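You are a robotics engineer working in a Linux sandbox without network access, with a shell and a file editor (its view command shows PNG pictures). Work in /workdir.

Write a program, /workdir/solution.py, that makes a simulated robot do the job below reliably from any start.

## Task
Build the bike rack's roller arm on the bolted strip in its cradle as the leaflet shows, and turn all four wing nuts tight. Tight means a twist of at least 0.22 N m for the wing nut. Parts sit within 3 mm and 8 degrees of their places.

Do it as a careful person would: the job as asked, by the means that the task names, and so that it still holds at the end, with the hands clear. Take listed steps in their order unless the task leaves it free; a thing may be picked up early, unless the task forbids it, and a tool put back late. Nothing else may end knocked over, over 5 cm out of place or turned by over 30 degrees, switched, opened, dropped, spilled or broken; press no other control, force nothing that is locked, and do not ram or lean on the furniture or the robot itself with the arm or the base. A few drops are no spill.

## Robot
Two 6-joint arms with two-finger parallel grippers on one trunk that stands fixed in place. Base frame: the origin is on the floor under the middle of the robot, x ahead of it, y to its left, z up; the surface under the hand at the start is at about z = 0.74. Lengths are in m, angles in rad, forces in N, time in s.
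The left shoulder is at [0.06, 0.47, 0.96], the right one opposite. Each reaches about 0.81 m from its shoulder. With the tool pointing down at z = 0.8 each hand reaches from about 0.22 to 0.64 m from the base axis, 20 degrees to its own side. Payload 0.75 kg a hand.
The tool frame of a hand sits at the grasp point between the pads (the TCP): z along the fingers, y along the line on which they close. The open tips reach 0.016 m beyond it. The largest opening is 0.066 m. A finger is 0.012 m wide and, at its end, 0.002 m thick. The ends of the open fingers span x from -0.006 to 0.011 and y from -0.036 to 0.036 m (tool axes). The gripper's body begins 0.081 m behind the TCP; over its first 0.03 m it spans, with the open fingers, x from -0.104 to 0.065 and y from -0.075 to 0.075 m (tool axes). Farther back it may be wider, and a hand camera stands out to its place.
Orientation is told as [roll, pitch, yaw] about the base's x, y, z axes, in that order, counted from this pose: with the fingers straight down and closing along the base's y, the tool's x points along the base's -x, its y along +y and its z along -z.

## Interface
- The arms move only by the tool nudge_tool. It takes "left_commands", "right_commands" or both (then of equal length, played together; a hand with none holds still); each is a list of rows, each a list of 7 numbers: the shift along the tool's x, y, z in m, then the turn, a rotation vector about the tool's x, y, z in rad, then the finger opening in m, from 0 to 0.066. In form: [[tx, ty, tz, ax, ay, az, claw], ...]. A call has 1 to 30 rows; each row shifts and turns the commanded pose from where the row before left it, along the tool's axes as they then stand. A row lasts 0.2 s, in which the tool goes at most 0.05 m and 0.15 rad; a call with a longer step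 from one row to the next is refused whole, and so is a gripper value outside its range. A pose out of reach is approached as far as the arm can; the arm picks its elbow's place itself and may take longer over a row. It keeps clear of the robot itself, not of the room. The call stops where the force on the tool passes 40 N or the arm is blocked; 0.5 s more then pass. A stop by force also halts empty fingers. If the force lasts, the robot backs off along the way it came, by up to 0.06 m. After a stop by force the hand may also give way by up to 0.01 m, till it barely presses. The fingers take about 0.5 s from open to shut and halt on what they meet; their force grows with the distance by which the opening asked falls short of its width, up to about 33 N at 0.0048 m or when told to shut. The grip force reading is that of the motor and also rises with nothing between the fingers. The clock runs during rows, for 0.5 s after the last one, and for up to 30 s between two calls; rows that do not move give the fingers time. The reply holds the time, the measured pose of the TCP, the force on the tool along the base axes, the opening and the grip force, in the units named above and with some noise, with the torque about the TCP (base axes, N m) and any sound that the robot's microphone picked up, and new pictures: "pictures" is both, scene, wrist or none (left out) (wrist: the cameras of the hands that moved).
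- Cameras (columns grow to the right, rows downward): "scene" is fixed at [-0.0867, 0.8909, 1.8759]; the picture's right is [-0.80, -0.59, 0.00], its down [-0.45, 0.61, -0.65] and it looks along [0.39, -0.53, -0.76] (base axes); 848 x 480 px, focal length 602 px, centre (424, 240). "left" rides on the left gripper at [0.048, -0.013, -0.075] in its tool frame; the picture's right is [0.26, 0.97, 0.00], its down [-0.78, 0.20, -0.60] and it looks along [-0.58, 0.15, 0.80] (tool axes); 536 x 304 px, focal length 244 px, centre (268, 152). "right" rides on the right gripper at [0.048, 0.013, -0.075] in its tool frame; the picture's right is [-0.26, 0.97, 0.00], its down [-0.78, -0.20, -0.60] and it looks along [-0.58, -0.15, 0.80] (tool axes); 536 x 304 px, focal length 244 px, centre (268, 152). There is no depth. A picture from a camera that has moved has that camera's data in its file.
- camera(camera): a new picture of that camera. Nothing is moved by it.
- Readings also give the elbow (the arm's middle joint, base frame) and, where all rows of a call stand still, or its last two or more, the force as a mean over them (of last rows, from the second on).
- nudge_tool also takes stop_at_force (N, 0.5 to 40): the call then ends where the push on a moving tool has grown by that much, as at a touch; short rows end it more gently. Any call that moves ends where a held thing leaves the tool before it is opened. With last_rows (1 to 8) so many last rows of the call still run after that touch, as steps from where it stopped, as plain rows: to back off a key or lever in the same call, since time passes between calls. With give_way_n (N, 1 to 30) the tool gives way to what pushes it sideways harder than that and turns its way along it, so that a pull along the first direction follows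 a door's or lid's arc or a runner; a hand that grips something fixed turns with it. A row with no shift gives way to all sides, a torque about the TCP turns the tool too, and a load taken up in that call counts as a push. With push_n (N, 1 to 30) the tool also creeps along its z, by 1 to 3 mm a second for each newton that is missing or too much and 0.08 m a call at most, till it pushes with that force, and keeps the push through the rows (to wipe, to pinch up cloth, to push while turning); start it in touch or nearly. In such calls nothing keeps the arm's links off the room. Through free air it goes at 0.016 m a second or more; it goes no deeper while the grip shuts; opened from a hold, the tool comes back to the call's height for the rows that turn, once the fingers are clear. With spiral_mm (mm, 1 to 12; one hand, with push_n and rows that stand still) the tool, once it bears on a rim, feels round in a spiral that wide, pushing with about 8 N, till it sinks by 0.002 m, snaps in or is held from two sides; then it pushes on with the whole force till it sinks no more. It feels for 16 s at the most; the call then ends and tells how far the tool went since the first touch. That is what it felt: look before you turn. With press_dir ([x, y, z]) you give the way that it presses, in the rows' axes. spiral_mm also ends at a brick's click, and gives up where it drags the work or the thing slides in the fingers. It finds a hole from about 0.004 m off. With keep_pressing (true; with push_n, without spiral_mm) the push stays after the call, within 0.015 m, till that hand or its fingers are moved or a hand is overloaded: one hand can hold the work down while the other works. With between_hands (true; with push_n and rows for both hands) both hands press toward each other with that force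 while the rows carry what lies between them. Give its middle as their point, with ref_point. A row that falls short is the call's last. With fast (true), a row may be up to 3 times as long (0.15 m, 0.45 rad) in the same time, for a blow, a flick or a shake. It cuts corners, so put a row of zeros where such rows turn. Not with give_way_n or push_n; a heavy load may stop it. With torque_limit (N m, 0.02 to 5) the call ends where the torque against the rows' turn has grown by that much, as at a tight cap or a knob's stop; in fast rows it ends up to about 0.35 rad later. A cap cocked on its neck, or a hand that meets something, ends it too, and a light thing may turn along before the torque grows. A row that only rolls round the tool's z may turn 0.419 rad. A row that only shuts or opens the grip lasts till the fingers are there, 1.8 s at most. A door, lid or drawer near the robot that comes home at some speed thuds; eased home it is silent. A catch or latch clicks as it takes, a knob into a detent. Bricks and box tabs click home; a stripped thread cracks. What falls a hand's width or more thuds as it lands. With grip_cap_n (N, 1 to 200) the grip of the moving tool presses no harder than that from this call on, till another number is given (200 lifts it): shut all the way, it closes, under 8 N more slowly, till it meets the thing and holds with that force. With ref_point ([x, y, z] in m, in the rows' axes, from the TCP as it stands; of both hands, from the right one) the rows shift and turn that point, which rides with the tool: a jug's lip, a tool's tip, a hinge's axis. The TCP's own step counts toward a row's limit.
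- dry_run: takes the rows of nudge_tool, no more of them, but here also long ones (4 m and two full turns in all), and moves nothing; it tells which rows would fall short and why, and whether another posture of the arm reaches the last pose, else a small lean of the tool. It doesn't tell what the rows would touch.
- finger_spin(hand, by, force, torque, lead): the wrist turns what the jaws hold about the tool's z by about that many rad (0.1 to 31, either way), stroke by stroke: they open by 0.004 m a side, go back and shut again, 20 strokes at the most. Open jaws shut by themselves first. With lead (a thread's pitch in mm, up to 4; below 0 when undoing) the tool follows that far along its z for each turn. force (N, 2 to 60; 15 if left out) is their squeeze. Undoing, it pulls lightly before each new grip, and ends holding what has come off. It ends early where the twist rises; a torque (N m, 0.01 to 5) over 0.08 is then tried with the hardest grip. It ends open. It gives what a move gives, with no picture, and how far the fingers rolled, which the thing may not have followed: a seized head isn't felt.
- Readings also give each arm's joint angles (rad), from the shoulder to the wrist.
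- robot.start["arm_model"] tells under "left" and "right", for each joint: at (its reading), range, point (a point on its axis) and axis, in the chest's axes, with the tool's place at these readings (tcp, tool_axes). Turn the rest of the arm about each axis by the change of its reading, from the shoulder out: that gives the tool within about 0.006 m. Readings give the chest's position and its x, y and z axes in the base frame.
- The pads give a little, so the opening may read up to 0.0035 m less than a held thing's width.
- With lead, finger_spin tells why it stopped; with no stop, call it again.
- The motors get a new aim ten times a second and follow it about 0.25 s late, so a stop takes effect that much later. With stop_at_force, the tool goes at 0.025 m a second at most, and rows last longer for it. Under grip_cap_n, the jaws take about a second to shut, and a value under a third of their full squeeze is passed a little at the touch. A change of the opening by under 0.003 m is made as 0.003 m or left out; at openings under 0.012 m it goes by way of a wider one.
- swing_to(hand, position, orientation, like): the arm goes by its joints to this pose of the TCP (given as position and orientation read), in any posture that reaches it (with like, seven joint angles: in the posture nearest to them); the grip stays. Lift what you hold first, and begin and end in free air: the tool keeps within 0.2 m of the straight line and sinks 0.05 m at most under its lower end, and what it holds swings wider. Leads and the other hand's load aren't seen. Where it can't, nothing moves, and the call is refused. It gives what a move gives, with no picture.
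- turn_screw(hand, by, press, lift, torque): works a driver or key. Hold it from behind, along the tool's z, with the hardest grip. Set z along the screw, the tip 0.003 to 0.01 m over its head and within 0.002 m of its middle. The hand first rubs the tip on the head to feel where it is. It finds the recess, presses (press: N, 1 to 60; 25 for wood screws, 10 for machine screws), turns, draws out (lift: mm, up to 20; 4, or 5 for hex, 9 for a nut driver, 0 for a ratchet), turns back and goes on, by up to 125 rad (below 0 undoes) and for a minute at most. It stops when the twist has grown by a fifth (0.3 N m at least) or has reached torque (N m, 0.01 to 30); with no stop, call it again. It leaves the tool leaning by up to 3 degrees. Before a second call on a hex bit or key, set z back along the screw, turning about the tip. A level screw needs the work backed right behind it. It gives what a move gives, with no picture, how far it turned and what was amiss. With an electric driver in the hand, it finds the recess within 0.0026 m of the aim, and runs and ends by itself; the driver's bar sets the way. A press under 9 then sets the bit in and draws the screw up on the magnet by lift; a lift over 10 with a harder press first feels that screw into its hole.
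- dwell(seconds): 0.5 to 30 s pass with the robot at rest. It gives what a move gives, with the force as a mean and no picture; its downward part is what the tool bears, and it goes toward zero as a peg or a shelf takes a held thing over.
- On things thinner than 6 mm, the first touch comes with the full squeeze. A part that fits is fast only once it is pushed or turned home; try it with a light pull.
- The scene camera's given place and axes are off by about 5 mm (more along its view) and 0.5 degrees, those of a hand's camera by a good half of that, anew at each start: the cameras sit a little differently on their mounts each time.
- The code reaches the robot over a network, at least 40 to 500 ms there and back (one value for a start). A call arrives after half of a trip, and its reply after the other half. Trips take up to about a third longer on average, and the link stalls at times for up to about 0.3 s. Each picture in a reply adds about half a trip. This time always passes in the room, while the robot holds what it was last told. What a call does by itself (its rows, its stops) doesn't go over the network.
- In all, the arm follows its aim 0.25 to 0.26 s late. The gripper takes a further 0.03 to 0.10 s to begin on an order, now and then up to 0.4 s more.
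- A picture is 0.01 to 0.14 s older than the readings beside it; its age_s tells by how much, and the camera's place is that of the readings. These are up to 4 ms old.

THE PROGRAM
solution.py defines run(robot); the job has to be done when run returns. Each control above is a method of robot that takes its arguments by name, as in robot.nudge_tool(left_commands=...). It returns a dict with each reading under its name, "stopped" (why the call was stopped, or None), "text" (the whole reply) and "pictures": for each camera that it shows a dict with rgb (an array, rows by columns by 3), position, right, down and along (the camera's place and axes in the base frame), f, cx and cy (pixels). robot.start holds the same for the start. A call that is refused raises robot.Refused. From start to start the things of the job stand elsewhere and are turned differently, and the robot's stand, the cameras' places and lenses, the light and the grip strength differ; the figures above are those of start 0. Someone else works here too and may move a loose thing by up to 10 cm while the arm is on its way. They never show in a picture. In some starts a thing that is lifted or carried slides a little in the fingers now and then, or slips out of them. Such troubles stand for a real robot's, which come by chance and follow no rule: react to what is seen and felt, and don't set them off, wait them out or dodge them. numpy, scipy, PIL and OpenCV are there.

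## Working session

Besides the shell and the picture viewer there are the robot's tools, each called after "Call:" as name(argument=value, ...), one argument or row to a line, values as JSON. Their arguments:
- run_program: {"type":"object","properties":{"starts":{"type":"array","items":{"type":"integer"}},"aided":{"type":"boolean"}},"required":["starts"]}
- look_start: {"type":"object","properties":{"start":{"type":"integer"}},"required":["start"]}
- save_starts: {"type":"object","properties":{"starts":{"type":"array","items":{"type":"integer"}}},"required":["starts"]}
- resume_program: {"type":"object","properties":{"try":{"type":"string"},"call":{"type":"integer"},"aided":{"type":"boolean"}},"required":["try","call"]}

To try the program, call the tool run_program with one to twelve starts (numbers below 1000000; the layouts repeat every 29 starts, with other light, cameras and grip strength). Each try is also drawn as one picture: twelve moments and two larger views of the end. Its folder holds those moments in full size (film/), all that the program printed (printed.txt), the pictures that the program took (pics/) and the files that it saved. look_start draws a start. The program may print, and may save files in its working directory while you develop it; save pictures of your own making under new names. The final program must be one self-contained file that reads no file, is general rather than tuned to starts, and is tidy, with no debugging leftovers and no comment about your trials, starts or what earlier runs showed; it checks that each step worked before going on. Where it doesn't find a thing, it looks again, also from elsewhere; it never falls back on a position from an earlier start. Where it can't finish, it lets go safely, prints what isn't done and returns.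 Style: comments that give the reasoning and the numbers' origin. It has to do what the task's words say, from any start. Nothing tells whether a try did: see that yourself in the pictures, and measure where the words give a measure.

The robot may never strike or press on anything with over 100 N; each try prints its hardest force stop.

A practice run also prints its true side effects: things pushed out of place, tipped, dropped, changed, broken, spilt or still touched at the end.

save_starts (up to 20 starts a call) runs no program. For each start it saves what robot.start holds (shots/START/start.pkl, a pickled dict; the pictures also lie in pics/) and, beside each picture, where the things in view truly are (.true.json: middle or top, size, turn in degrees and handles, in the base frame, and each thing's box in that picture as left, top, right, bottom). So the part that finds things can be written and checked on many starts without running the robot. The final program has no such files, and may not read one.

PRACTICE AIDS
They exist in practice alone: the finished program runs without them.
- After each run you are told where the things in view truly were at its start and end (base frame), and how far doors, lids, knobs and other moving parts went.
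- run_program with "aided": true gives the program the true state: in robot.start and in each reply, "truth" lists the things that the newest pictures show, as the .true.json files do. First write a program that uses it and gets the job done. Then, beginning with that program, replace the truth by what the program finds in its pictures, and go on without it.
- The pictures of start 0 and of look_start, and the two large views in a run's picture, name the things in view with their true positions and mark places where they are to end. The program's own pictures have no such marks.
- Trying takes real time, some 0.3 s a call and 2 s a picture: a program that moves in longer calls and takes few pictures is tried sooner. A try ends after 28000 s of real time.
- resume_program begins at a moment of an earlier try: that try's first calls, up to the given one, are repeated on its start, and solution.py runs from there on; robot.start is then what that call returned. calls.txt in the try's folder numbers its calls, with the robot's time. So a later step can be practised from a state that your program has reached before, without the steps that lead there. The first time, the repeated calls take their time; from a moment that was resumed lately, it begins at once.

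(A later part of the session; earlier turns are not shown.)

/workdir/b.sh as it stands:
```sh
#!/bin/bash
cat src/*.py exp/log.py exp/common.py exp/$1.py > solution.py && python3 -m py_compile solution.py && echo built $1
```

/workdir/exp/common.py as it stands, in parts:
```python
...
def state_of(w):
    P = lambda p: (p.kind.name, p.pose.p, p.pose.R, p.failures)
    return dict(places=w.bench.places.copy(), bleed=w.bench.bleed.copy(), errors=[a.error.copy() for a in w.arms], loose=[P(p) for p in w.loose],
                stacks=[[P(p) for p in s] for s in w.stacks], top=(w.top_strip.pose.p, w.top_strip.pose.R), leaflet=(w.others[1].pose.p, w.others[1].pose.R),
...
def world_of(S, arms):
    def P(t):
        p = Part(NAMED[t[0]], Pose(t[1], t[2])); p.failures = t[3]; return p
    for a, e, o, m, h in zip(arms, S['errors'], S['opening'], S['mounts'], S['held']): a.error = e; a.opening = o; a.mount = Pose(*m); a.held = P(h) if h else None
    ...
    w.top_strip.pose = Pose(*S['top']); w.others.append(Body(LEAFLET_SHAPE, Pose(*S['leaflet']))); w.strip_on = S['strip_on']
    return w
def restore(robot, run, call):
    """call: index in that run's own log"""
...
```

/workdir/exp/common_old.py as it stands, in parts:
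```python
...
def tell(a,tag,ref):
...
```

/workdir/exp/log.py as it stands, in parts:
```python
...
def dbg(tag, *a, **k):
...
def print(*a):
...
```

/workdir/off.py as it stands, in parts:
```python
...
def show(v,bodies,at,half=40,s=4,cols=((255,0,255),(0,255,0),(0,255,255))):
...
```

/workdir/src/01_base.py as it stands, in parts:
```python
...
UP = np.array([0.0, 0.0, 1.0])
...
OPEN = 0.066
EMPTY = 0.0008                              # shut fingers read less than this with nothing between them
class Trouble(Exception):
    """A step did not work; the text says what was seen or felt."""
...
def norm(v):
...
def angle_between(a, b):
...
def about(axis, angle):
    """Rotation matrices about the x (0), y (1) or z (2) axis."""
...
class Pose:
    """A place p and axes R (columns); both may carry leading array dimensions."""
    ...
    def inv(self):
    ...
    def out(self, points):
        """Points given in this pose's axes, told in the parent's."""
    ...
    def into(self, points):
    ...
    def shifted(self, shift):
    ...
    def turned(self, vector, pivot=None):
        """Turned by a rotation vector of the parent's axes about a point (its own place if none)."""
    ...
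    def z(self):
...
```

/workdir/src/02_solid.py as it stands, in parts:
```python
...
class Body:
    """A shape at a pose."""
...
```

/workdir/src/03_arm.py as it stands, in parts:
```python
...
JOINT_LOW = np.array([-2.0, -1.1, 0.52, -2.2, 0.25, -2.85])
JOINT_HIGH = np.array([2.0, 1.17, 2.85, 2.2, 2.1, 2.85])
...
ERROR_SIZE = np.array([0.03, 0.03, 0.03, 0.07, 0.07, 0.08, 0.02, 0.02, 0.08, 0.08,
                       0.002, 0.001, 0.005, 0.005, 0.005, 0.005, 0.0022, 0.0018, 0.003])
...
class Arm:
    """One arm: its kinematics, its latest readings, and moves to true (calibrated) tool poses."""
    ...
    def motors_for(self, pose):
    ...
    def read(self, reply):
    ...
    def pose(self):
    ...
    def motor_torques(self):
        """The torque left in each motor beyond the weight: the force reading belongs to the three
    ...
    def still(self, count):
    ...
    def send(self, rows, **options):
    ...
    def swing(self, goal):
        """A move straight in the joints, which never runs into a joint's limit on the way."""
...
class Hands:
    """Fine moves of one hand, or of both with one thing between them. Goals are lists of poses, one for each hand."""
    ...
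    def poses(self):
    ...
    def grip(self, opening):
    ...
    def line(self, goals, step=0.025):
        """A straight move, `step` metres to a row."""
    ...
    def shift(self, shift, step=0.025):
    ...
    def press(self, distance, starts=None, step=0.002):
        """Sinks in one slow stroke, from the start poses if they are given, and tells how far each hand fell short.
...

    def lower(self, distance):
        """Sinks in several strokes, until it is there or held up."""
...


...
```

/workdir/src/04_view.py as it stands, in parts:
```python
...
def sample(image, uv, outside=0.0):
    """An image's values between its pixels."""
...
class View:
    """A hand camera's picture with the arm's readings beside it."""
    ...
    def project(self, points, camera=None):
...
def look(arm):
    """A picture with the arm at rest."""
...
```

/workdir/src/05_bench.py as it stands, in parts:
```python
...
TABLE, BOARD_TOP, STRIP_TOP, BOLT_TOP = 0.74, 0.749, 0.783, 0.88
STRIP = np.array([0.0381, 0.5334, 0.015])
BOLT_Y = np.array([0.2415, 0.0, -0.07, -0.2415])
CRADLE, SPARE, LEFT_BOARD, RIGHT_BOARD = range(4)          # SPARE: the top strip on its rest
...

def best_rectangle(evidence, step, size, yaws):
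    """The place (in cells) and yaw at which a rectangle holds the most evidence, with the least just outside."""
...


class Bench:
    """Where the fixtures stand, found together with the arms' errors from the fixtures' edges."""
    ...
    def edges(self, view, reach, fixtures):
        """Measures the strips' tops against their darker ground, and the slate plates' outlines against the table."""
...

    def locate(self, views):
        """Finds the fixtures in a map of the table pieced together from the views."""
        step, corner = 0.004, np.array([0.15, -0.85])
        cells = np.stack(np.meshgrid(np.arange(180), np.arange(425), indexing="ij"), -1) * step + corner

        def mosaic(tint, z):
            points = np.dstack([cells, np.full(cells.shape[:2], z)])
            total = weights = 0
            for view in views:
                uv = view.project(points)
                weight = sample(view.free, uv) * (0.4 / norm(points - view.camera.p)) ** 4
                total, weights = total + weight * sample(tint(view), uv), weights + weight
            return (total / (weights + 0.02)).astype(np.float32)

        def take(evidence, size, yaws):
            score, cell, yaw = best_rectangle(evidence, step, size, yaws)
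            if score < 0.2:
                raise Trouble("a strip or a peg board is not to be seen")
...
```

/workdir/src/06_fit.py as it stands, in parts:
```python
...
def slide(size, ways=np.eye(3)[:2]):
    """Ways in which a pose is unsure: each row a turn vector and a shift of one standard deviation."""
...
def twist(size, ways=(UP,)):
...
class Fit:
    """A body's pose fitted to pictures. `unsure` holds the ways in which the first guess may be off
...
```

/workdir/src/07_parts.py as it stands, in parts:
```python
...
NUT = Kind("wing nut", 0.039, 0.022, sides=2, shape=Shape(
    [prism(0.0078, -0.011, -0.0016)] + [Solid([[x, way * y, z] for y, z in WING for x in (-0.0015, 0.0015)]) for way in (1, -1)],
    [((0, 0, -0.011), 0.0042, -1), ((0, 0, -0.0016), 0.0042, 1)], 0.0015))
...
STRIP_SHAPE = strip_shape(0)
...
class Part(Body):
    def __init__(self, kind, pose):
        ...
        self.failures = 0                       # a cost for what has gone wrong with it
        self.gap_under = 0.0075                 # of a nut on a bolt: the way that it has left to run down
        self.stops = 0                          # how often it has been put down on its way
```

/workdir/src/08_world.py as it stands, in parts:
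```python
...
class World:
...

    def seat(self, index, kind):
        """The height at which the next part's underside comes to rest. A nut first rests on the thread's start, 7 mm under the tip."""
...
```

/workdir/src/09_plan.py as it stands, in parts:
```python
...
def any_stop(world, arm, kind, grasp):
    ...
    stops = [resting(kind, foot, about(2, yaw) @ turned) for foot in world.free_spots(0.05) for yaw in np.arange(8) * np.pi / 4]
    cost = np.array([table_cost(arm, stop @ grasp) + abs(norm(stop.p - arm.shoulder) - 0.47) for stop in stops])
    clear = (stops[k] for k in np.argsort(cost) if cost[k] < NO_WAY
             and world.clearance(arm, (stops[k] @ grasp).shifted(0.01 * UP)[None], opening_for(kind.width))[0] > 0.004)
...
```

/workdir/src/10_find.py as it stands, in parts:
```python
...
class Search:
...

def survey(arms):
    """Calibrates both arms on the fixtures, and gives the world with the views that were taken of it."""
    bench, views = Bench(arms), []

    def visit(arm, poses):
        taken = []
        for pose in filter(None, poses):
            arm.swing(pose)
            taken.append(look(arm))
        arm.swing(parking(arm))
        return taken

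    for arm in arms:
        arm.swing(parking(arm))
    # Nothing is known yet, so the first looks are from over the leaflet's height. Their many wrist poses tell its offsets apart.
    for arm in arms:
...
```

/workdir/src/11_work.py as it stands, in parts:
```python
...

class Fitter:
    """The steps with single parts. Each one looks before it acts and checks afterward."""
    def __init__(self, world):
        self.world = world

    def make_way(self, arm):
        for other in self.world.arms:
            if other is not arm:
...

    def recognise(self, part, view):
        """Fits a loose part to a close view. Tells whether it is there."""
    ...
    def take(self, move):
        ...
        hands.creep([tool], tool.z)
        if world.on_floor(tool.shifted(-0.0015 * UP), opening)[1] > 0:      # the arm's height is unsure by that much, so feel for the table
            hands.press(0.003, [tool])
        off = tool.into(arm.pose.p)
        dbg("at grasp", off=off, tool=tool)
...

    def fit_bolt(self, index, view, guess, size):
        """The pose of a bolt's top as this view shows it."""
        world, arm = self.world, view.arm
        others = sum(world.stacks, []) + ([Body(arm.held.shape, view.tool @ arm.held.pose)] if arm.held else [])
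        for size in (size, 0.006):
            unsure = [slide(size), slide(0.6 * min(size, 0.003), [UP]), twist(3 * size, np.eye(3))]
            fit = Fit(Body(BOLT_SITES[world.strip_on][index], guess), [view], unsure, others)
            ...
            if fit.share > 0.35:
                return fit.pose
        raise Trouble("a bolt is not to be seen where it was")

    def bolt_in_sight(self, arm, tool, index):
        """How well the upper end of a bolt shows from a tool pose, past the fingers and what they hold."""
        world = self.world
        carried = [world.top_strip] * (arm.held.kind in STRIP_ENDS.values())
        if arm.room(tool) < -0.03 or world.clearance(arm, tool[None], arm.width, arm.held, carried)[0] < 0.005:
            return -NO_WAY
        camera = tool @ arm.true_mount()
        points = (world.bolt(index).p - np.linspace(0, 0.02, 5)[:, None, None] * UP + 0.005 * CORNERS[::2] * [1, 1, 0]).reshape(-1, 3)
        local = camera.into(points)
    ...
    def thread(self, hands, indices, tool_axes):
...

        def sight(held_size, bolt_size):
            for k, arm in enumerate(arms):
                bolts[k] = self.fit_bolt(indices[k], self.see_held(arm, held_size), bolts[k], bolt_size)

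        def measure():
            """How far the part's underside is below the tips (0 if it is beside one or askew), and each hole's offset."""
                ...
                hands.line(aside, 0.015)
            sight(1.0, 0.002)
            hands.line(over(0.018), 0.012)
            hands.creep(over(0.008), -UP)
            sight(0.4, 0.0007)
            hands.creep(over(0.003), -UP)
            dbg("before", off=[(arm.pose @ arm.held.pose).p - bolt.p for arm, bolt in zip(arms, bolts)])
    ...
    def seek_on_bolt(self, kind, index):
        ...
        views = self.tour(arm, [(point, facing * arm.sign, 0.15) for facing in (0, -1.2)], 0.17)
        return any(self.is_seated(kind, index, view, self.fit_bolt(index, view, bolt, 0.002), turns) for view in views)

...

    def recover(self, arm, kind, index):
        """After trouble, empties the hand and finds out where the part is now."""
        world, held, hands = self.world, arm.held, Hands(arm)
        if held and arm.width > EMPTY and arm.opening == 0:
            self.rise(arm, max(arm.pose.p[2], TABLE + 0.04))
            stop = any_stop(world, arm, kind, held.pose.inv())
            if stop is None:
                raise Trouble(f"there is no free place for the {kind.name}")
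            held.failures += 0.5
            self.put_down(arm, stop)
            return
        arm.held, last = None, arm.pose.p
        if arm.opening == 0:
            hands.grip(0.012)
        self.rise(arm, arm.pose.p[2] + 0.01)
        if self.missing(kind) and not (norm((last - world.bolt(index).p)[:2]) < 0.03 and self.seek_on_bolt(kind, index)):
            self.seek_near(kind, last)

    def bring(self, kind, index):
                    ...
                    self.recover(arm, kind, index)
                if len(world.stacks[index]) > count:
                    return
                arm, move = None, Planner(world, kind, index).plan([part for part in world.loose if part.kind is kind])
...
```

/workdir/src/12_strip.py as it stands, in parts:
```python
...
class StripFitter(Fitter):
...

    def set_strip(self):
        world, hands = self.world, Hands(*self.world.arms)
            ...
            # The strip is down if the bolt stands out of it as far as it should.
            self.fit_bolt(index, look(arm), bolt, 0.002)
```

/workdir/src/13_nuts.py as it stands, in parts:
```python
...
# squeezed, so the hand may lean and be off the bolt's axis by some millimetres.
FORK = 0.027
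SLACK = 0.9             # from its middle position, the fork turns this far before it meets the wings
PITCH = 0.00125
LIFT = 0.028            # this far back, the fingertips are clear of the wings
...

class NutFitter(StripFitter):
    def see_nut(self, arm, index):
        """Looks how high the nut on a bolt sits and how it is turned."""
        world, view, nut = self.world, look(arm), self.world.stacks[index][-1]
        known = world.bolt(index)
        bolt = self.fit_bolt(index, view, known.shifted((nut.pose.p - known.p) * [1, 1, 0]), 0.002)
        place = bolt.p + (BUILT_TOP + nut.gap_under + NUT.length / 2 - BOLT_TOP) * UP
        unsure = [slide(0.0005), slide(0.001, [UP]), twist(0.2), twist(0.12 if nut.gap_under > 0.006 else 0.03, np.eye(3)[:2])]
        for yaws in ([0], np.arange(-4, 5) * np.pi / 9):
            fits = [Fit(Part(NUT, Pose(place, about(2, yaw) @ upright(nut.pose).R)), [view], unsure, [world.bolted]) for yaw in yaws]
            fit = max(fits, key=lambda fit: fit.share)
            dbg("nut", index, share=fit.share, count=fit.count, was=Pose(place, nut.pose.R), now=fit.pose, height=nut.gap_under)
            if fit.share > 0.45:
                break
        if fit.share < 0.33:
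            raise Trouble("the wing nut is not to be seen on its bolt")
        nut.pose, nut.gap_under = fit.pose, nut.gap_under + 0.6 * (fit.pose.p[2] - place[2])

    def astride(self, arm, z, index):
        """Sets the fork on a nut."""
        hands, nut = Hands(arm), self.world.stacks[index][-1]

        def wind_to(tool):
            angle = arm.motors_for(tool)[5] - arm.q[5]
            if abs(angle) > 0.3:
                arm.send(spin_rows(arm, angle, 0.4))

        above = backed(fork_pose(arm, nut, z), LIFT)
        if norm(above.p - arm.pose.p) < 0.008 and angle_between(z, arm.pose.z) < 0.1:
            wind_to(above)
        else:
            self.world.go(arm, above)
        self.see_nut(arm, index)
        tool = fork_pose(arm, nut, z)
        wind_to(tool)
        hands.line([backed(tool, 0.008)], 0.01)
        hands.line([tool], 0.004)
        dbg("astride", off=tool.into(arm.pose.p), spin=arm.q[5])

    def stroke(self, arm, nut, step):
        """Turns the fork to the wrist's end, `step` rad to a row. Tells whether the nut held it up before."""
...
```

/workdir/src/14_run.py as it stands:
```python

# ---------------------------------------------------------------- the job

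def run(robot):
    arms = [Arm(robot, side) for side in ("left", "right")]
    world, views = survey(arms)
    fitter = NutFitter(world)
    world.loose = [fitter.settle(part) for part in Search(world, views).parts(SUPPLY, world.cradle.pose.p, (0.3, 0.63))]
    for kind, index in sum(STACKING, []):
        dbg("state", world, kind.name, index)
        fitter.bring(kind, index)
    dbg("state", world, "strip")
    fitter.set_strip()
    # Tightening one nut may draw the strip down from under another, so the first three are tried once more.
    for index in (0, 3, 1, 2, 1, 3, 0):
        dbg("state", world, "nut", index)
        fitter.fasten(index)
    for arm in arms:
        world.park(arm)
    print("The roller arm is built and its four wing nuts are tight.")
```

```bash
cd /workdir && cp -r src bak/src_0420 && python3 - <<'E'
import re
def sub(path, old, new, count=1):
    s=open(path).read(); assert old in s, (path, old[:60]); open(path,'w').write(s.replace(old,new,count))

# ---- bench: map helpers at module level
s=open('src/05_bench.py').read()
a=s.index('def best_rectangle'); b=s.index('class Bench')
s=s[:a]+'''MAP_STEP = 0.004
MAP = np.stack(np.meshgrid(np.arange(180), np.arange(425), indexing="ij"), -1) * MAP_STEP + (0.15, -0.85)


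def mosaic(views, tint, z):
    """A map of one tint at a height, pieced together from the views; near ones count most."""
    points = np.dstack([MAP, np.full(MAP.shape[:2], z)])
    total = weights = 0
    for view in views:
        uv = view.project(points)
        weight = sample(view.free, uv) * (0.4 / norm(points - view.camera.p)) ** 4
        total, weights = total + weight * sample(tint(view), uv), weights + weight
    return total / (weights + 0.02)


def beyond(place, size, cells=MAP):
    """How far the map's cells lie outside a rectangle at this x, y and yaw."""
    return (np.abs((cells - place[:2]) @ about(2, place[2])[:2, :2]) - np.array(size[:2]) / 2).max(-1)


def best_rectangle(evidence, size, yaws):
    """The x, y and yaw at which a rectangle holds the most of a map's evidence, with the least just outside."""
    reach = int((norm(size) / 2 + 0.02) / MAP_STEP)
    cells = np.stack(np.meshgrid(*[np.arange(-reach, reach + 1) * MAP_STEP] * 2, indexing="ij"), -1)
    best, place = 0.2, None
    for yaw in yaws:
        outside = beyond((0, 0, yaw), size, cells)
        kernel = np.select([outside < 0, outside < 0.016], [1.0, -0.7]) / (outside < 0).sum()
        score = cv2.filter2D(evidence.astype(np.float32), -1, kernel.astype(np.float32), borderType=cv2.BORDER_CONSTANT)
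        if score.max() > best:
            best, place = score.max(), np.r_[MAP.reshape(-1, 2)[score.argmax()], yaw]
    if place is None:
        raise Trouble("a strip or a peg board is not to be seen")
    return place


'''+s[b:]
a=s.index('    def locate(self, views):')
s=s[:a]+'''    def locate(self, views):
        """Finds the fixtures in maps of the pale wood and of the slate plates."""
        pale, slate = mosaic(views, View.pale, 0.78), mosaic(views, View.slate, 0.75)
        pale[np.abs(MAP[..., 1]) > 0.62] = 0            # both hands have to reach the strips
        strips = []
        for _ in range(2):
            strips.append(best_rectangle(pale, STRIP, np.arange(-0.4, 0.41, 0.015)))
            pale[beyond(strips[-1], STRIP) < 0.015] = 0
        # The bolted strip has its cradle all round it.
        strips.sort(key=lambda place: -slate[np.abs(beyond(place, STRIP) - 0.01) < 0.01].mean())
        for fixture, place in zip((CRADLE, SPARE), strips):
            self.places[fixture] = place
            slate[beyond(place, STRIP) < 0.025] = 0
        for fixture, side in ((LEFT_BOARD, 1), (RIGHT_BOARD, -1)):
            own_side = side * (MAP[..., 1] - self.places[CRADLE, 1]) > 0.1
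            self.places[fixture] = best_rectangle(slate * own_side, (0.28, 0.125), np.arange(-0.6, 0.61, 0.03))
'''
open('src/05_bench.py','w').write(s)

# ---- parts
sub('src/07_parts.py','        self.gap_under = 0.0075                 # of a nut on a bolt: the way that it has left to run down\n',
    '        self.turns = 0.0                        # of a nut on a bolt: how far it has been turned\n')

# ---- world
sub('src/08_world.py','''    def seat(self, index, kind):''','''    def move_cradle(self, shift, yaw, pivot):
        """Notes that the cradle has moved, with all that it carries."""
        for body in [self.bolted, self.cradle] + sum(self.stacks, []) + [self.top_strip] * self.strip_on:
            body.pose = body.pose.turned(yaw * UP, pivot).shifted(shift * [1, 1, 0])

    def note_bolt(self, index, point):
        """Follows the loose cradle where a bolt is seen farther off than the arms' errors explain.
        A push on an end bolt swings it about its other end."""
        known = self.bolt(index).p
        if norm((point - known)[:2]) > 0.004:
            self.move_cradle(point - known, (known - point)[0] / (2 * BOLT_Y[index]) if index in STRIP_ENDS else 0, known)

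    def seat(self, index, kind):''')

# ---- plan
sub('src/09_plan.py','''    cost = np.array([table_cost(arm, stop @ grasp) + abs(norm(stop.p - arm.shoulder) - 0.47) for stop in stops])
''','''    # A lying nut is taken from its wings' side, so these should point sideways, to the nearer shoulder.
    cost = np.array([table_cost(arm, stop @ grasp) + abs(norm(stop.p - arm.shoulder) - 0.47)
                     - (kind is NUT) * stop.z[1] * np.sign(stop.p[1]) for stop in stops])
''')

# ---- work
sub('src/11_work.py','''        if world.on_floor(tool.shifted(-0.0015 * UP), opening)[1] > 0:      # the arm's height is unsure by that much, so feel for the table
            hands.press(0.003, [tool])
''','''        if world.on_floor(tool.shifted(-0.0015 * UP), opening)[1] > 0:      # the arm's height is unsure by that much
            hands.touch_down()
''')
sub('src/03_arm.py','''    def lower(self, distance):''','''    def touch_down(self):
        """Feels for the table up to 3 mm below, and eases off again so that the fingers can close without dragging.
        In free air, the joints' friction reads as up to 5 N."""
        for _ in range(2):
            if self.arms[0].force[2] < 7:
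                self.press(0.0015)
        if self.arms[0].force[2] >= 7:
            self.shift(0.0008 * UP)

    def lower(self, distance):''')
sub('src/11_work.py','''    def fit_bolt(self, index, view, guess, size):
        """The pose of a bolt's top as this view shows it."""''','''    def fit_bolt(self, index, view, guess, sizes=(0.002, 0.006)):
        """The pose of a bolt's top as this view shows it, sought ever more widely round a guess. None if it doesn't show."""''')
sub('src/11_work.py','''        for size in (size, 0.006):
            unsure = [slide(size), slide(0.6 * min(size, 0.003), [UP]), twist(3 * size, np.eye(3))]''','''        for size in sizes:
            unsure = [slide(size), slide(0.6 * min(size, 0.003), [UP]), twist(3 * size, np.eye(3)[:2]), twist(5 * size)]''')
sub('src/11_work.py','''                return fit.pose
        raise Trouble("a bolt is not to be seen where it was")
''','''                return fit.pose
        return None

    def see_bolt(self, index, view, guess):
        bolt = self.fit_bolt(index, view, guess)
        self.cradle_lost = bolt is None
        if bolt is None:
            raise Trouble("a bolt is not to be seen where it was")
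        self.world.note_bolt(index, bolt.p)
        return bolt
''')
sub('src/11_work.py','''        self.world = world

''','''        self.world = world
        self.cradle_lost = False

''')
sub('src/11_work.py','''        def sight(held_size, bolt_size):
            for k, arm in enumerate(arms):
                bolts[k] = self.fit_bolt(indices[k], self.see_held(arm, held_size), bolts[k], bolt_size)

''','')
sub('src/11_work.py','''            sight(1.0, 0.002)
''','''            bolts = [self.see_bolt(index, self.see_held(arm), bolt) for arm, index, bolt in zip(arms, indices, bolts)]
''')
sub('src/11_work.py','''            sight(0.4, 0.0007)
''','''            bolts = [self.fit_bolt(index, self.see_held(arm, 0.4), bolt, [0.0007]) or bolt
                     for arm, index, bolt in zip(arms, indices, bolts)]
''')
sub('src/11_work.py','''self.fit_bolt(index, view, bolt, 0.002), turns)''','''self.fit_bolt(index, view, bolt) or bolt, turns)''')
sub('src/12_strip.py','''self.fit_bolt(index, look(arm), bolt, 0.002)''','''self.see_bolt(index, look(arm), bolt)''')

# ---- nuts
s=open('src/13_nuts.py').read()
s=s.replace('''FORK = 0.027
SLACK''','''FORK = 0.027
NARROW_FORK = 0.02      # under load, a wing's tip could slip past the wide one
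SLACK''')
a=s.index('class NutFitter')
s=s[:a]+'''class NutFitter(StripFitter):
    def see_nut(self, index, views):
        """Finds how the nut on a bolt is turned and where it is. Its height takes two views to tell."""
        world, nut = self.world, self.world.stacks[index][-1]
        for size, yaws in ((0.0015, [0]), (0.005, np.arange(-4, 5) * np.pi / 9)):
            unsure = [slide(size), slide(0.002 if len(views) > 1 else 0.0003, [UP]), twist(0.2),
                      twist(0.12 if nut.turns < 1 else 0.03, np.eye(3)[:2])]
            fits = [Fit(Part(NUT, upright(nut.pose).turned(yaw * UP)), views, unsure, [world.bolted]) for yaw in yaws]
            fit = max(fits, key=lambda fit: fit.share)
            dbg("nut", index, len(views), share=fit.share, was=nut.pose, now=fit.pose, height=fit.pose.out(NUT_FOOT)[2] - BUILT_TOP, turns=nut.turns)
            if fit.share > 0.42:
                break
        if fit.share < 0.33:
            raise Trouble("the wing nut is not to be seen on its bolt")
        world.note_bolt(index, fit.pose.out(NUT_FOOT))
        nut.pose = fit.pose

    def astride(self, arm, z, index):
        """Sets the fork on a nut, with one look before the wrist winds back and one after."""
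        hands, nut = Hands(arm), self.world.stacks[index][-1]

        def wind_back():
            angle = arm.motors_for(fork_pose(arm, nut, z))[5] - arm.q[5]
            if abs(angle) > 0.2:
                arm.send(spin_rows(arm, angle, 0.4))

        above = backed(fork_pose(arm, nut, z), LIFT)
        if norm(above.p - arm.pose.p) > 0.008 or angle_between(z, arm.pose.z) > 0.1:
            self.world.go(arm, above.turned(2.4 * z))
        views = [look(arm)]
        self.see_nut(index, views)
        wind_back()
        self.see_nut(index, views + [look(arm)])
        wind_back()
        tool = fork_pose(arm, nut, z)
        hands.line([backed(tool, 0.008)], 0.01)
        hands.line([tool], 0.004)
        dbg("astride", off=tool.into(arm.pose.p), spin=arm.q[5])

    def stroke(self, arm, nut, slowly):
        """Turns the fork to the wrist's end. Tells whether the nut held it up before."""
        start = arm.q[5]
        rows = spin_rows(arm, JOINT_HIGH[5] - start, 0.05 if slowly else 0.4)
        stopped = arm.send(rows, may_stop=True, torque_limit=0.15)
        dbg("stroke", spin=[start, arm.q[5]], torque=arm.motor_torques()[5], stopped=(stopped or "")[:20])
        angle = max(arm.q[5] - start - SLACK, 0)
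        nut.turns += angle / (2 * np.pi)
        nut.pose = nut.pose.turned(-angle * UP).shifted(-angle / (2 * np.pi) * PITCH * UP)
        return bool(stopped)

    def pull_tight(self, arm, nut):
        """Turns on in steps that can't overshoot: a seated nut takes up to 6 N m per rad. Tells whether the torque was reached."""
        start = arm.q[5]
        for _ in range(50):
            missing = TIGHT + arm.motor_torques()[5]
            dbg("pull", spin=100 * arm.q[5], torque=TIGHT - missing, width=arm.width)
            if missing < 0 or arm.q[5] > JOINT_HIGH[5] + 0.08:
                break
            arm.send(spin_rows(arm, (missing + 0.1) / 6, 0.4) + arm.still(2), may_stop=True)
        nut.pose = nut.pose.turned(-max(arm.q[5] - start - 0.15, 0) * UP)
        return missing < 0

    def tighten(self, index):
        """Runs the nut on a bolt down, half a turn to a stroke, and pulls it tight."""
        nut, (arm, z) = self.world.stacks[index][-1], fork_axis(self.world, index)
        hands = Hands(arm)
        self.make_way(arm)
        hands.grip(FORK)
        for _ in range(30):
            self.astride(arm, z, index)
            gap = nut.pose.out(NUT_FOOT)[2] - BUILT_TOP
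            # The nut is down after six turns. A stop takes effect 0.25 s late, so the last two are slow.
            low = nut.turns > 4 or gap < 0.002
            if low:
                hands.grip(NARROW_FORK)
            held_up = self.stroke(arm, nut, low)
            # A nut that binds more than 4.5 mm over the strip is cocked on the thread, and is turned back a little.
            cocked = held_up and gap > 0.0045
            tight = held_up and not cocked and self.pull_tight(arm, nut)
            arm.opening = FORK
            back = min(2 * SLACK + 0.5 if cocked else 0.6, arm.q[5] - JOINT_LOW[5])
            arm.send(spin_rows(arm, -back, 0.25), may_stop=True)
            hands.line([backed(arm.pose, LIFT)], 0.012)
            if tight:
                return
        raise Trouble("the wing nut does not run down")

    def fasten(self, index):
        """Sees to it that a bolt has its nut, and that this is tight."""
        world, stack = self.world, self.world.stacks[index]
        for attempt in range(4):
            if stack[-1].kind is not NUT:
                self.bring(NUT, index)
            try:
                return self.tighten(index)
            except Trouble as trouble:
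                print(f"Trying again: {trouble}.")
                dbg("trouble", str(trouble))
                self.rise(fork_axis(world, index)[0], BOLT_TIP + 0.03)
                # Only a nut that has not taken the thread yet can have fallen off.
                if stack[-1].turns < 2:
                    turns = stack.pop().turns
                    if self.seek_on_bolt(NUT, index):
                        stack[-1].turns = turns
                    else:
                        self.seek_near(NUT, world.bolt(index).p)
        raise Trouble(f"the wing nut on bolt {index + 1} could not be tightened")
'''
open('src/13_nuts.py','w').write(s)

# dev state: keep more
s=open('exp/common.py').read()
s=s.replace("P = lambda p: (p.kind.name, p.pose.p, p.pose.R, p.failures)","P = lambda p: (p.kind.name, p.pose.p, p.pose.R, p.failures, p.turns, p.stops)")
s=s.replace("return dict(places=","return dict(cradle=(w.cradle.pose.p, w.cradle.pose.R), places=")
s=s.replace("p.failures = t[3]; return p","p.failures = t[3]; p.turns, p.stops = t[4:] if len(t) > 4 else (0, 0); return p")
s=s.replace("    return w\n","    if 'cradle' in S: w.cradle.pose = w.bolted.pose = Pose(*S['cradle'])\n    return w\n")
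open('exp/common.py','w').write(s)
E
./b.sh full
```

```text
built full
```

```bash
cd /workdir && python3 - <<'E'
def sub(path, old, new, count=1):
    s=open(path).read(); assert old in s, (path, old[:60]); open(path,'w').write(s.replace(old,new,count))

sub('src/11_work.py','''    def recognise(self, part, view):''','''    def find_strip(self, pose, other):
        """Finds a strip within 0.14 m of its last pose, apart from the other strip: in a map of the pale wood, then by its edges."""
        last, other = (np.r_[known.p[:2], yaw_of(known)] for known in (pose, other))
        views = [view for arm in self.world.arms for view in self.tour(
            arm, [(pose.p + (x, arm.sign * y, 0), facing * arm.sign, 0.1) for x, y, facing in ((-0.03, 0.3, 0), (0.03, 0.24, -1.2), (0, 0.07, 0))], 0.3)]
        pale = mosaic(views, View.pale, pose.p[2] + STRIP[2] / 2) * (beyond(last, STRIP) < 0.14) * (beyond(other, STRIP) > 0.005)
        x, y, yaw = best_rectangle(pale, STRIP, last[2] + np.arange(-0.6, 0.61, 0.015))
        fit = Fit(Body(STRIP_SHAPE, Pose((x, y, pose.p[2]), about(2, yaw))), views,
                  [slide(0.005, np.eye(3)), twist(0.02, np.eye(3))], sum(self.world.stacks, []))
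        dbg("strip found", share=fit.share, count=fit.count, was=pose, now=fit.pose)
        if fit.share < 0.35:
            raise Trouble("a strip is not to be seen")
        return fit.pose

    def find_cradle(self):
        world = self.world
        last = world.bolted.pose.shifted(((BUILT_TOP if world.strip_on else STRIP_TOP) - STRIP[2] / 2) * UP)
        found = self.find_strip(last, Pose() if world.strip_on else world.top_strip.pose)
        world.move_cradle(found.p - last.p, yaw_of(found) - yaw_of(last), last.p)
        self.cradle_lost = False

    def recognise(self, part, view):''')
sub('src/11_work.py','''class Fitter:''','''def yaw_of(pose):
    return np.arctan2(pose.R[1, 0], pose.R[0, 0])


class Fitter:''')
sub('src/11_work.py','''                if len(world.stacks[index]) > count:
''','''                if self.cradle_lost:
                    self.find_cradle()
                if len(world.stacks[index]) > count:
''')

s=open('src/12_strip.py').read()
a=s.index('    def set_strip(self):')
s=s[:a]+'''    def release_strip(self, arms):
        """Opens these hands and lifts them clear."""
        for arm in arms:
            arm.held = None
        Hands(*arms).grip(STRIP_OPENING)
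        for arm in arms:
            self.rise(arm, max(arm.pose.p[2] + 0.02, self.world.top_strip.pose.p[2] + 0.04))
            Hands(arm).grip(OPEN)

    def lay_back(self):
        """After trouble, puts the top strip back on its rest with the hands that still have it."""
        world = self.world
        homes = {arm: strip_end(world.top_strip.pose, index) @ arm.held.pose.inv()
                 for arm, index in zip(world.arms, STRIP_ENDS) if arm.held and arm.width > EMPTY}
        for arm in world.arms:
            if arm not in homes:
                self.release_strip([arm])
        if homes:
            hands, homes = Hands(*homes), list(homes.values())
            if norm((hands.poses[0].p - homes[0].p)[:2]) > 0.02:
                lift = BOLT_TIP + STRIP[2] - world.top_strip.pose.p[2]
                hands.shift((homes[0].p[2] + lift - hands.poses[0].p[2]) * UP, 0.008)
                hands.line([home.shifted(lift * UP) for home in homes], 0.015)
            hands.line([home.shifted(0.012 * UP) for home in homes], 0.015)
            hands.lower(0.014)
            self.release_strip(hands.arms)

    def set_strip(self):
        """Takes the top strip from its rest and lowers it over the bolts."""
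        world, hands = self.world, Hands(*self.world.arms)
        for attempt in range(5):
            try:
                if attempt:
                    self.lay_back()
                    world.top_strip.pose = self.find_strip(world.top_strip.pose, world.bolted.pose)
                if self.cradle_lost:
                    self.find_cradle()
                self.take_strip()
                bolts, depth = self.thread(hands, list(STRIP_ENDS), [world.bolted.pose.R @ arm.held.pose.R.T for arm in world.arms])
                short = hands.lower(BOLT_TIP - depth - BUILT_TOP + STRIP[2])
                dbg("lowered", off=short)
                if short.max() > 0.008:
                    raise Trouble("the top strip jams on the bolts")
                break
            except Trouble as trouble:
                print(f"Trying again: {trouble}.")
                dbg("trouble", str(trouble))
        else:
            raise Trouble("the top strip could not be set on the bolts")
        world.top_strip.pose = world.bolted.pose.shifted((BUILT_TOP - STRIP[2] / 2) * UP)
        world.strip_on = True
        self.release_strip(world.arms)
        for arm, index, bolt in zip(world.arms, STRIP_ENDS, bolts):
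            self.check_strip(arm, index, bolt)

    def check_strip(self, arm, index, bolt):
        """The top strip is down if its end shows at the right height, with the bolt standing out of it."""
        seen = self.fit_bolt(index, look(arm), bolt)
        if seen is None or seen.p[2] > bolt.p[2] + 0.004:
            views = self.tour(arm, [(bolt.p, facing * arm.sign, 0.15) for facing in (0, -1.2)], 0.15)
            fits = filter(None, (self.fit_bolt(index, view, bolt) for view in views))
            if min((seen.p[2] for seen in fits), default=np.inf) > bolt.p[2] + 0.005:
                raise Trouble("the top strip does not lie on the spacers")
'''
open('src/12_strip.py','w').write(s)

sub('src/10_find.py','''def survey(arms):
    """Calibrates both arms on the fixtures, and gives the world with the views that were taken of it."""
    bench, views = Bench(arms), []

    def visit(arm, poses):
        taken = []
        for pose in filter(None, poses):
            arm.swing(pose)
            taken.append(look(arm))
        arm.swing(parking(arm))
        return taken

    for arm in arms:
        arm.swing(parking(arm))
''','''def survey(arms, offset):
    """Calibrates both arms on the fixtures, and gives the world with the views that were taken of it.
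    `offset` shifts all viewpoints sideways."""
    bench, views = Bench(arms), []

    def visit(arm, poses):
        taken = []
        for pose in filter(None, poses):
            arm.swing(pose.shifted([0, offset * arm.sign, 0]))
            taken.append(look(arm))
        arm.swing(parking(arm))
        return taken

    for arm in arms:
        arm.error = np.zeros(len(ERROR_SIZE))
        arm.swing(parking(arm))
''')

open('src/14_run.py','w').write('''

# ---------------------------------------------------------------- the job

def prepare(arms):
    """Surveys the table, from other viewpoints if need be, and notes the loose parts."""
    for offset in (0, 0.03, 0.06):
        try:
            world, views = survey(arms, offset)
            break
        except Trouble as trouble:
            print(f"Looking again: {trouble}.")
    else:
        raise Trouble("the cradle, the peg boards and the leaflet could not all be found")
    fitter = NutFitter(world)
    world.loose = [fitter.settle(part) for part in Search(world, views).parts(SUPPLY, world.cradle.pose.p, (0.3, 0.63))]
    return fitter


def let_go(fitter):
    """Puts down whatever the hands still hold, and takes them out of the way."""
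    world = fitter.world
    if any(arm.held and arm.held.kind in STRIP_ENDS.values() for arm in world.arms):
        fitter.lay_back()
    for arm in world.arms:
        fitter.empty(arm)
        world.park(arm)


def run(robot):
    steps = [(f"{kind.name} on bolt {index + 1}", NutFitter.bring, (kind, index)) for kind, index in sum(STACKING, [])]
    steps.append(("top strip on the bolts", NutFitter.set_strip, ()))
    steps += [(f"wing nut tight on bolt {index + 1}", NutFitter.fasten, (index,)) for index in (0, 3, 1, 2)]
    # Tightening one nut may draw the strip down from under another, so the first three are tried once more.
    steps += [(f"second check of the wing nut on bolt {index + 1}", NutFitter.fasten, (index,)) for index in (1, 3, 0)]
    fitter = None
    try:
        fitter = prepare([Arm(robot, side) for side in ("left", "right")])
        while steps:
            name, step, arguments = steps[0]
            dbg("state", fitter.world, name)
            step(fitter, *arguments)
            steps.pop(0)
        print("The roller arm is built and its four wing nuts are tight.")
    except (Trouble, robot.Refused) as trouble:
        print(f"Giving up: {trouble}. Not done: {', '.join(step[0] for step in steps)}.")
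    try:
        if fitter:
            let_go(fitter)
    except (Trouble, robot.Refused) as trouble:
        print(f"The hands could not be taken clear: {trouble}.")
''')

sub('src/11_work.py','''    def recover(self, arm, kind, index):
        """After trouble, empties the hand and finds out where the part is now."""
        world, held, hands = self.world, arm.held, Hands(arm)
        if held and arm.width > EMPTY and arm.opening == 0:
            self.rise(arm, max(arm.pose.p[2], TABLE + 0.04))
            stop = any_stop(world, arm, kind, held.pose.inv())
            if stop is None:
                raise Trouble(f"there is no free place for the {kind.name}")
            held.failures += 0.5
            self.put_down(arm, stop)
            return
        arm.held, last = None, arm.pose.p
        if arm.opening == 0:
            hands.grip(0.012)
        self.rise(arm, arm.pose.p[2] + 0.01)
        if self.missing(kind) and not (norm((last - world.bolt(index).p)[:2]) < 0.03 and self.seek_on_bolt(kind, index)):
            self.seek_near(kind, last)
''','''    def empty(self, arm):
        """Lays what a hand holds on the free table. Tells whether it held anything."""
        held = arm.held
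        if held and arm.width > EMPTY and arm.opening == 0:
            self.rise(arm, max(arm.pose.p[2], TABLE + 0.04))
            stop = any_stop(self.world, arm, held.kind, held.pose.inv())
            if stop is None:
                raise Trouble(f"there is no free place for the {held.kind.name}")
            held.failures += 0.5
            self.put_down(arm, stop)
            return True
        arm.held = None
        if arm.opening == 0:
            Hands(arm).grip(opening_for(arm.width))
        self.rise(arm, arm.pose.p[2] + 0.01)
        return False

    def recover(self, arm, kind, index):
        """After trouble, empties the hand and finds out where the part is now."""
        last = arm.pose.p
        if not self.empty(arm) and self.missing(kind):
            if norm((last - self.world.bolt(index).p)[:2]) > 0.03 or not self.seek_on_bolt(kind, index):
                self.seek_near(kind, last)
''')
E
./b.sh full
```

```text
built full
```

Call:
run_program(
  starts=[3,4,2,6],
  aided=true,
)

```text
start 3: the program ran to its end; ended at 1783 s after 998 calls; force stops 0; side effects: none; picture: runs/025_start3/film.png
truly, at the start (base frame, m): top strip middle [0.63, 0.063, 0.768], turned -84.0 degrees; rack roller middle [0.6, 0.387, 0.779], turned -90.0 degrees; nylon washer middle [0.46, 0.387, 0.759], turned -90.0 degrees; nylon washer middle [0.46, 0.453, 0.759], turned -90.0 degrees; short spacer middle [0.408, 0.281, 0.754], turned 114.0 degrees; rack roller middle [0.617, -0.316, 0.779], turned -5.0 degrees; nylon washer middle [0.46, -0.327, 0.759], turned -90.0 degrees; nylon washer middle [0.46, -0.393, 0.759], turned -90.0 degrees; short spacer middle [0.53, -0.327, 0.763], turned -90.0 degrees; rope pulley middle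 [0.558, -0.414, 0.756], turned 16.0 degrees; long spacer middle [0.668, 0.539, 0.758], turned -28.0 degrees; wing nut middle [0.408, 0.443, 0.757], turned -25.0 degrees; wing nut middle [0.522, 0.467, 0.757], turned -138.0 degrees; wing nut middle [0.65, -0.367, 0.748], turned 8.0 degrees; wing nut middle [0.352, -0.438, 0.748], turned -131.0 degrees; bolted strip middle [0.52, 0.03, 0.823], turned -90.0 degrees
truly, at the end (base frame, m): top strip middle [0.524, 0.03, 0.862], turned -91.0 degrees; rack roller middle [0.525, 0.271, 0.818], turned -92.0 degrees; long spacer middle [0.524, 0.029, 0.818], turned -38.0 degrees; wing nut middle [0.516, 0.289, 0.879], turned -36.0 degrees; wing nut middle [0.366, 0.169, 0.747], turned -178.0 degrees; wing nut middle [0.371, -0.175, 0.748], turned 30.0 degrees; right peg board middle [0.494, -0.361, 0.752], turned -90.0 degrees; left peg board middle [0.493, 0.418, 0.751], turned -90.0 degrees
the wing nut is not to be seen on its bolt.
the wing nut is not to be seen on its bolt.
the fingers met something on their way to a wing nut.
the fingers met something on their way to a wing nut.
the fingers met something on their way to a wing nut.
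the fingers closed to 0.0510 m on a wing nut.
the fingers closed to 0.0513 m on a wing nut.
the fingers met something on their way to a wing nut.
the fingers met something on their way to a wing nut.
the fingers met something on their way to a wing nut.
the fingers closed to 0.0513 m on a wing nut.
the fingers met something on their way to a wing nut.
the fingers met something on their way to a wing nut.
the fingers met something on their way to a wing nut.
Giving up: no wing nut could be brought onto bolt 1. Not done: wing nu

start 4: the program ran to its end; ended at 1014 s after 760 calls; force stops 4, the hardest at 40 N; side effects: none; picture: runs/025_start4/film.png
truly, at the start (base frame, m): top strip middle [0.623, 0.107, 0.768], turned -87.0 degrees; rack roller middle [0.426, 0.385, 0.77], turned -80.0 degrees; nylon washer middle [0.46, 0.487, 0.759], turned -90.0 degrees; nylon washer middle [0.46, 0.553, 0.759], turned -90.0 degrees; short spacer middle [0.586, 0.449, 0.76], turned 106.0 degrees; rack roller middle [0.38, -0.187, 0.779], turned -1.0 degrees; nylon washer middle [0.468, -0.218, 0.759], turned -92.0 degrees; nylon washer middle [0.465, -0.284, 0.759], turned -92.0 degrees; short spacer middle [0.518, -0.197, 0.763], turned -179.0 degrees; rope pulley middle [0.364, -0.25, 0.756], turned -108.0 degrees; long spacer middle [0.535, 0.56, 0.784], turned 26.0 degrees; wing nut middle [0.546, 0.504, 0.757], turned 170.0 degrees; wing nut middle [0.39, 0.553, 0.76], turned -180.0 degrees; wing nut middle [0.655, -0.3, 0.748], turned -54.0 degrees; wing nut middle [0.398, -0.319, 0.75], turned 178.0 degrees; left peg board middle [0.495, 0.52, 0.751], turned -90.0 degrees
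truly, at the end (base frame, m): top strip middle [0.644, 0.101, 0.762], turned -101.0 degrees; rack roller middle [0.522, 0.371, 0.818], turned -80.0 degrees; nylon washer middle [0.522, 0.372, 0.85], turned -98.0 degrees; short spacer middle [0.522, 0.06, 0.839], turned -47.0 degrees; rack roller middle [0.52, -0.111, 0.818], turned 90.0 degrees; nylon washer middle [0.52, -0.111, 0.85], turned -90.0 degrees; short spacer middle [0.522, 0.06, 0.797], turned 97.0 degrees; rope pulley middle [0.521, 0.061, 0.818], turned 81.0 degrees; long spacer middle [0.522, 0.131, 0.818], turned 29.0 degrees; wing nut middle [0.547, 0.503, 0.757], turned 170.0 degrees; wing nut middle [0.389, 0.553, 0.76], turned -180.0 degrees; wing nut middle [0.655, -0.3, 0.748], turned -54.0 degrees; wing nut middle [0.398, -0.319, 0.75], turned 179.0 degrees; left peg board middle [0.494, 0.52, 0.751], turned -90.0 degrees; right peg board middle [0.501, -0.253, 0.752], turned -92.0 degrees
the short spacer does not go onto its bolt.
the short spacer does not go onto its bolt.
the fingers met something on their way to a pulley.
the top strip does not go onto its bolt.
row 7 (left hand): the force on the tool passed its limit at 40 N (the
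row 5 (left hand): the force on the tool passed its limit at 40 N (the
row 4 (left hand): the force on the tool passed its limit at 40 N (the
row 4 (left hand): the force on the tool passed its limit at 40 N (the
Giving up: the top strip could not be set on the bolts. Not done: top

start 2: the program ran to its end; ended at 2566 s after 1196 calls; force stops 0; side effects: none; picture: runs/025_start2/film.png
truly, at the start (base frame, m): top strip middle [0.581, 0.102, 0.768], turned -93.0 degrees; rack roller middle [0.569, 0.429, 0.779], turned -69.0 degrees; nylon washer middle [0.41, 0.437, 0.759], turned -90.0 degrees; nylon washer middle [0.41, 0.503, 0.759], turned -90.0 degrees; short spacer middle [0.48, 0.437, 0.763], turned -90.0 degrees; rack roller middle [0.581, -0.268, 0.779], turned 148.0 degrees; nylon washer middle [0.411, -0.274, 0.759], turned -87.0 degrees; nylon washer middle [0.415, -0.34, 0.759], turned -87.0 degrees; short spacer middle [0.481, -0.27, 0.763], turned -87.0 degrees; rope pulley middle [0.52, -0.376, 0.753], turned -22.0 degrees; long spacer middle [0.486, 0.517, 0.784], turned 23.0 degrees; wing nut middle [0.288, 0.498, 0.747], turned -101.0 degrees; wing nut middle [0.354, 0.519, 0.757], turned 171.0 degrees; wing nut middle [0.364, -0.245, 0.75], turned 14.0 degrees; wing nut middle [0.331, -0.317, 0.757], turned 172.0 degrees; bolted strip middle [0.47, 0.08, 0.823], turned -90.0 degrees
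truly, at the end (base frame, m): top strip middle [0.468, 0.078, 0.861], turned -90.0 degrees; rack roller middle [0.47, 0.32, 0.818], turned -66.0 degrees; rack roller middle [0.469, -0.163, 0.818], turned 151.0 degrees; rope pulley middle [0.469, 0.009, 0.818], turned 140.0 degrees; long spacer middle [0.469, 0.08, 0.818], turned 45.0 degrees; wing nut middle [0.469, 0.009, 0.88], turned -68.0 degrees; wing nut middle [0.469, 0.321, 0.88], turned -122.0 degrees; wing nut middle [0.469, -0.162, 0.88], turned 91.0 degrees; wing nut middle [0.469, 0.079, 0.88], turned 78.0 degrees; left peg board middle [0.445, 0.47, 0.751], turned -90.0 degrees; right peg board middle [0.447, -0.306, 0.752], turned -87.0 degrees
the fingers met something on their way to a wing nut.
The roller arm is built and its four wing nuts are tight.

start 6: the program ran to its end; ended at 2552 s after 1514 calls; force stops 0; side effects: none; picture: runs/025_start6/film.png
truly, at the start (base frame, m): top strip middle [0.58, -0.051, 0.768], turned -89.0 degrees; rack roller middle [0.553, 0.334, 0.779], turned -92.0 degrees; nylon washer middle [0.413, 0.339, 0.759], turned -92.0 degrees; nylon washer middle [0.416, 0.405, 0.759], turned -92.0 degrees; short spacer middle [0.498, 0.31, 0.763], turned -78.0 degrees; rack roller middle [0.537, -0.402, 0.779], turned -97.0 degrees; nylon washer middle [0.398, -0.385, 0.759], turned -97.0 degrees; nylon washer middle [0.39, -0.451, 0.759], turned -97.0 degrees; short spacer middle [0.522, -0.462, 0.763], turned -30.0 degrees; rope pulley middle [0.458, -0.415, 0.761], turned -109.0 degrees; long spacer middle [0.505, 0.427, 0.784], turned -7.0 degrees; wing nut middle [0.313, 0.356, 0.757], turned -174.0 degrees; wing nut middle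 [0.372, 0.362, 0.757], turned -152.0 degrees; wing nut middle [0.433, -0.497, 0.748], turned 144.0 degrees; wing nut middle [0.351, -0.459, 0.757], turned 87.0 degrees; bolted strip middle [0.47, -0.02, 0.823], turned -90.0 degrees
truly, at the end (base frame, m): top strip middle [0.47, -0.023, 0.861], turned -91.0 degrees; short spacer middle [0.471, -0.095, 0.797], turned 158.0 degrees; rack roller middle [0.468, -0.265, 0.818], turned -97.0 degrees; short spacer middle [0.47, -0.093, 0.839], turned -158.0 degrees; rope pulley middle [0.47, -0.093, 0.818], turned 120.0 degrees; long spacer middle [0.47, -0.024, 0.818], turned 166.0 degrees; wing nut middle [0.469, -0.265, 0.88], turned 91.0 degrees; wing nut middle [0.471, -0.024, 0.88], turned -99.0 degrees; wing nut middle [0.473, 0.217, 0.88], turned -134.0 degrees; right peg board middle [0.428, -0.422, 0.752], turned -97.0 degrees; left peg board middle [0.449, 0.373, 0.751], turned -92.0 degrees
the fingers met something on their way to a short spacer.
the fingers met something on their way to a short spacer.
the wing nut is not to be seen on its bolt.
row 1 (left hand): the held thing left the tool; the commanded pose is
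row 6 (left hand): the held thing left the tool; the commanded pose is
the wing nut is not to be seen on its bolt.
the wing nut is not to be seen on its bolt.
Giving up: no wing nut could be brought onto bolt 3. Not done: wing nu
```

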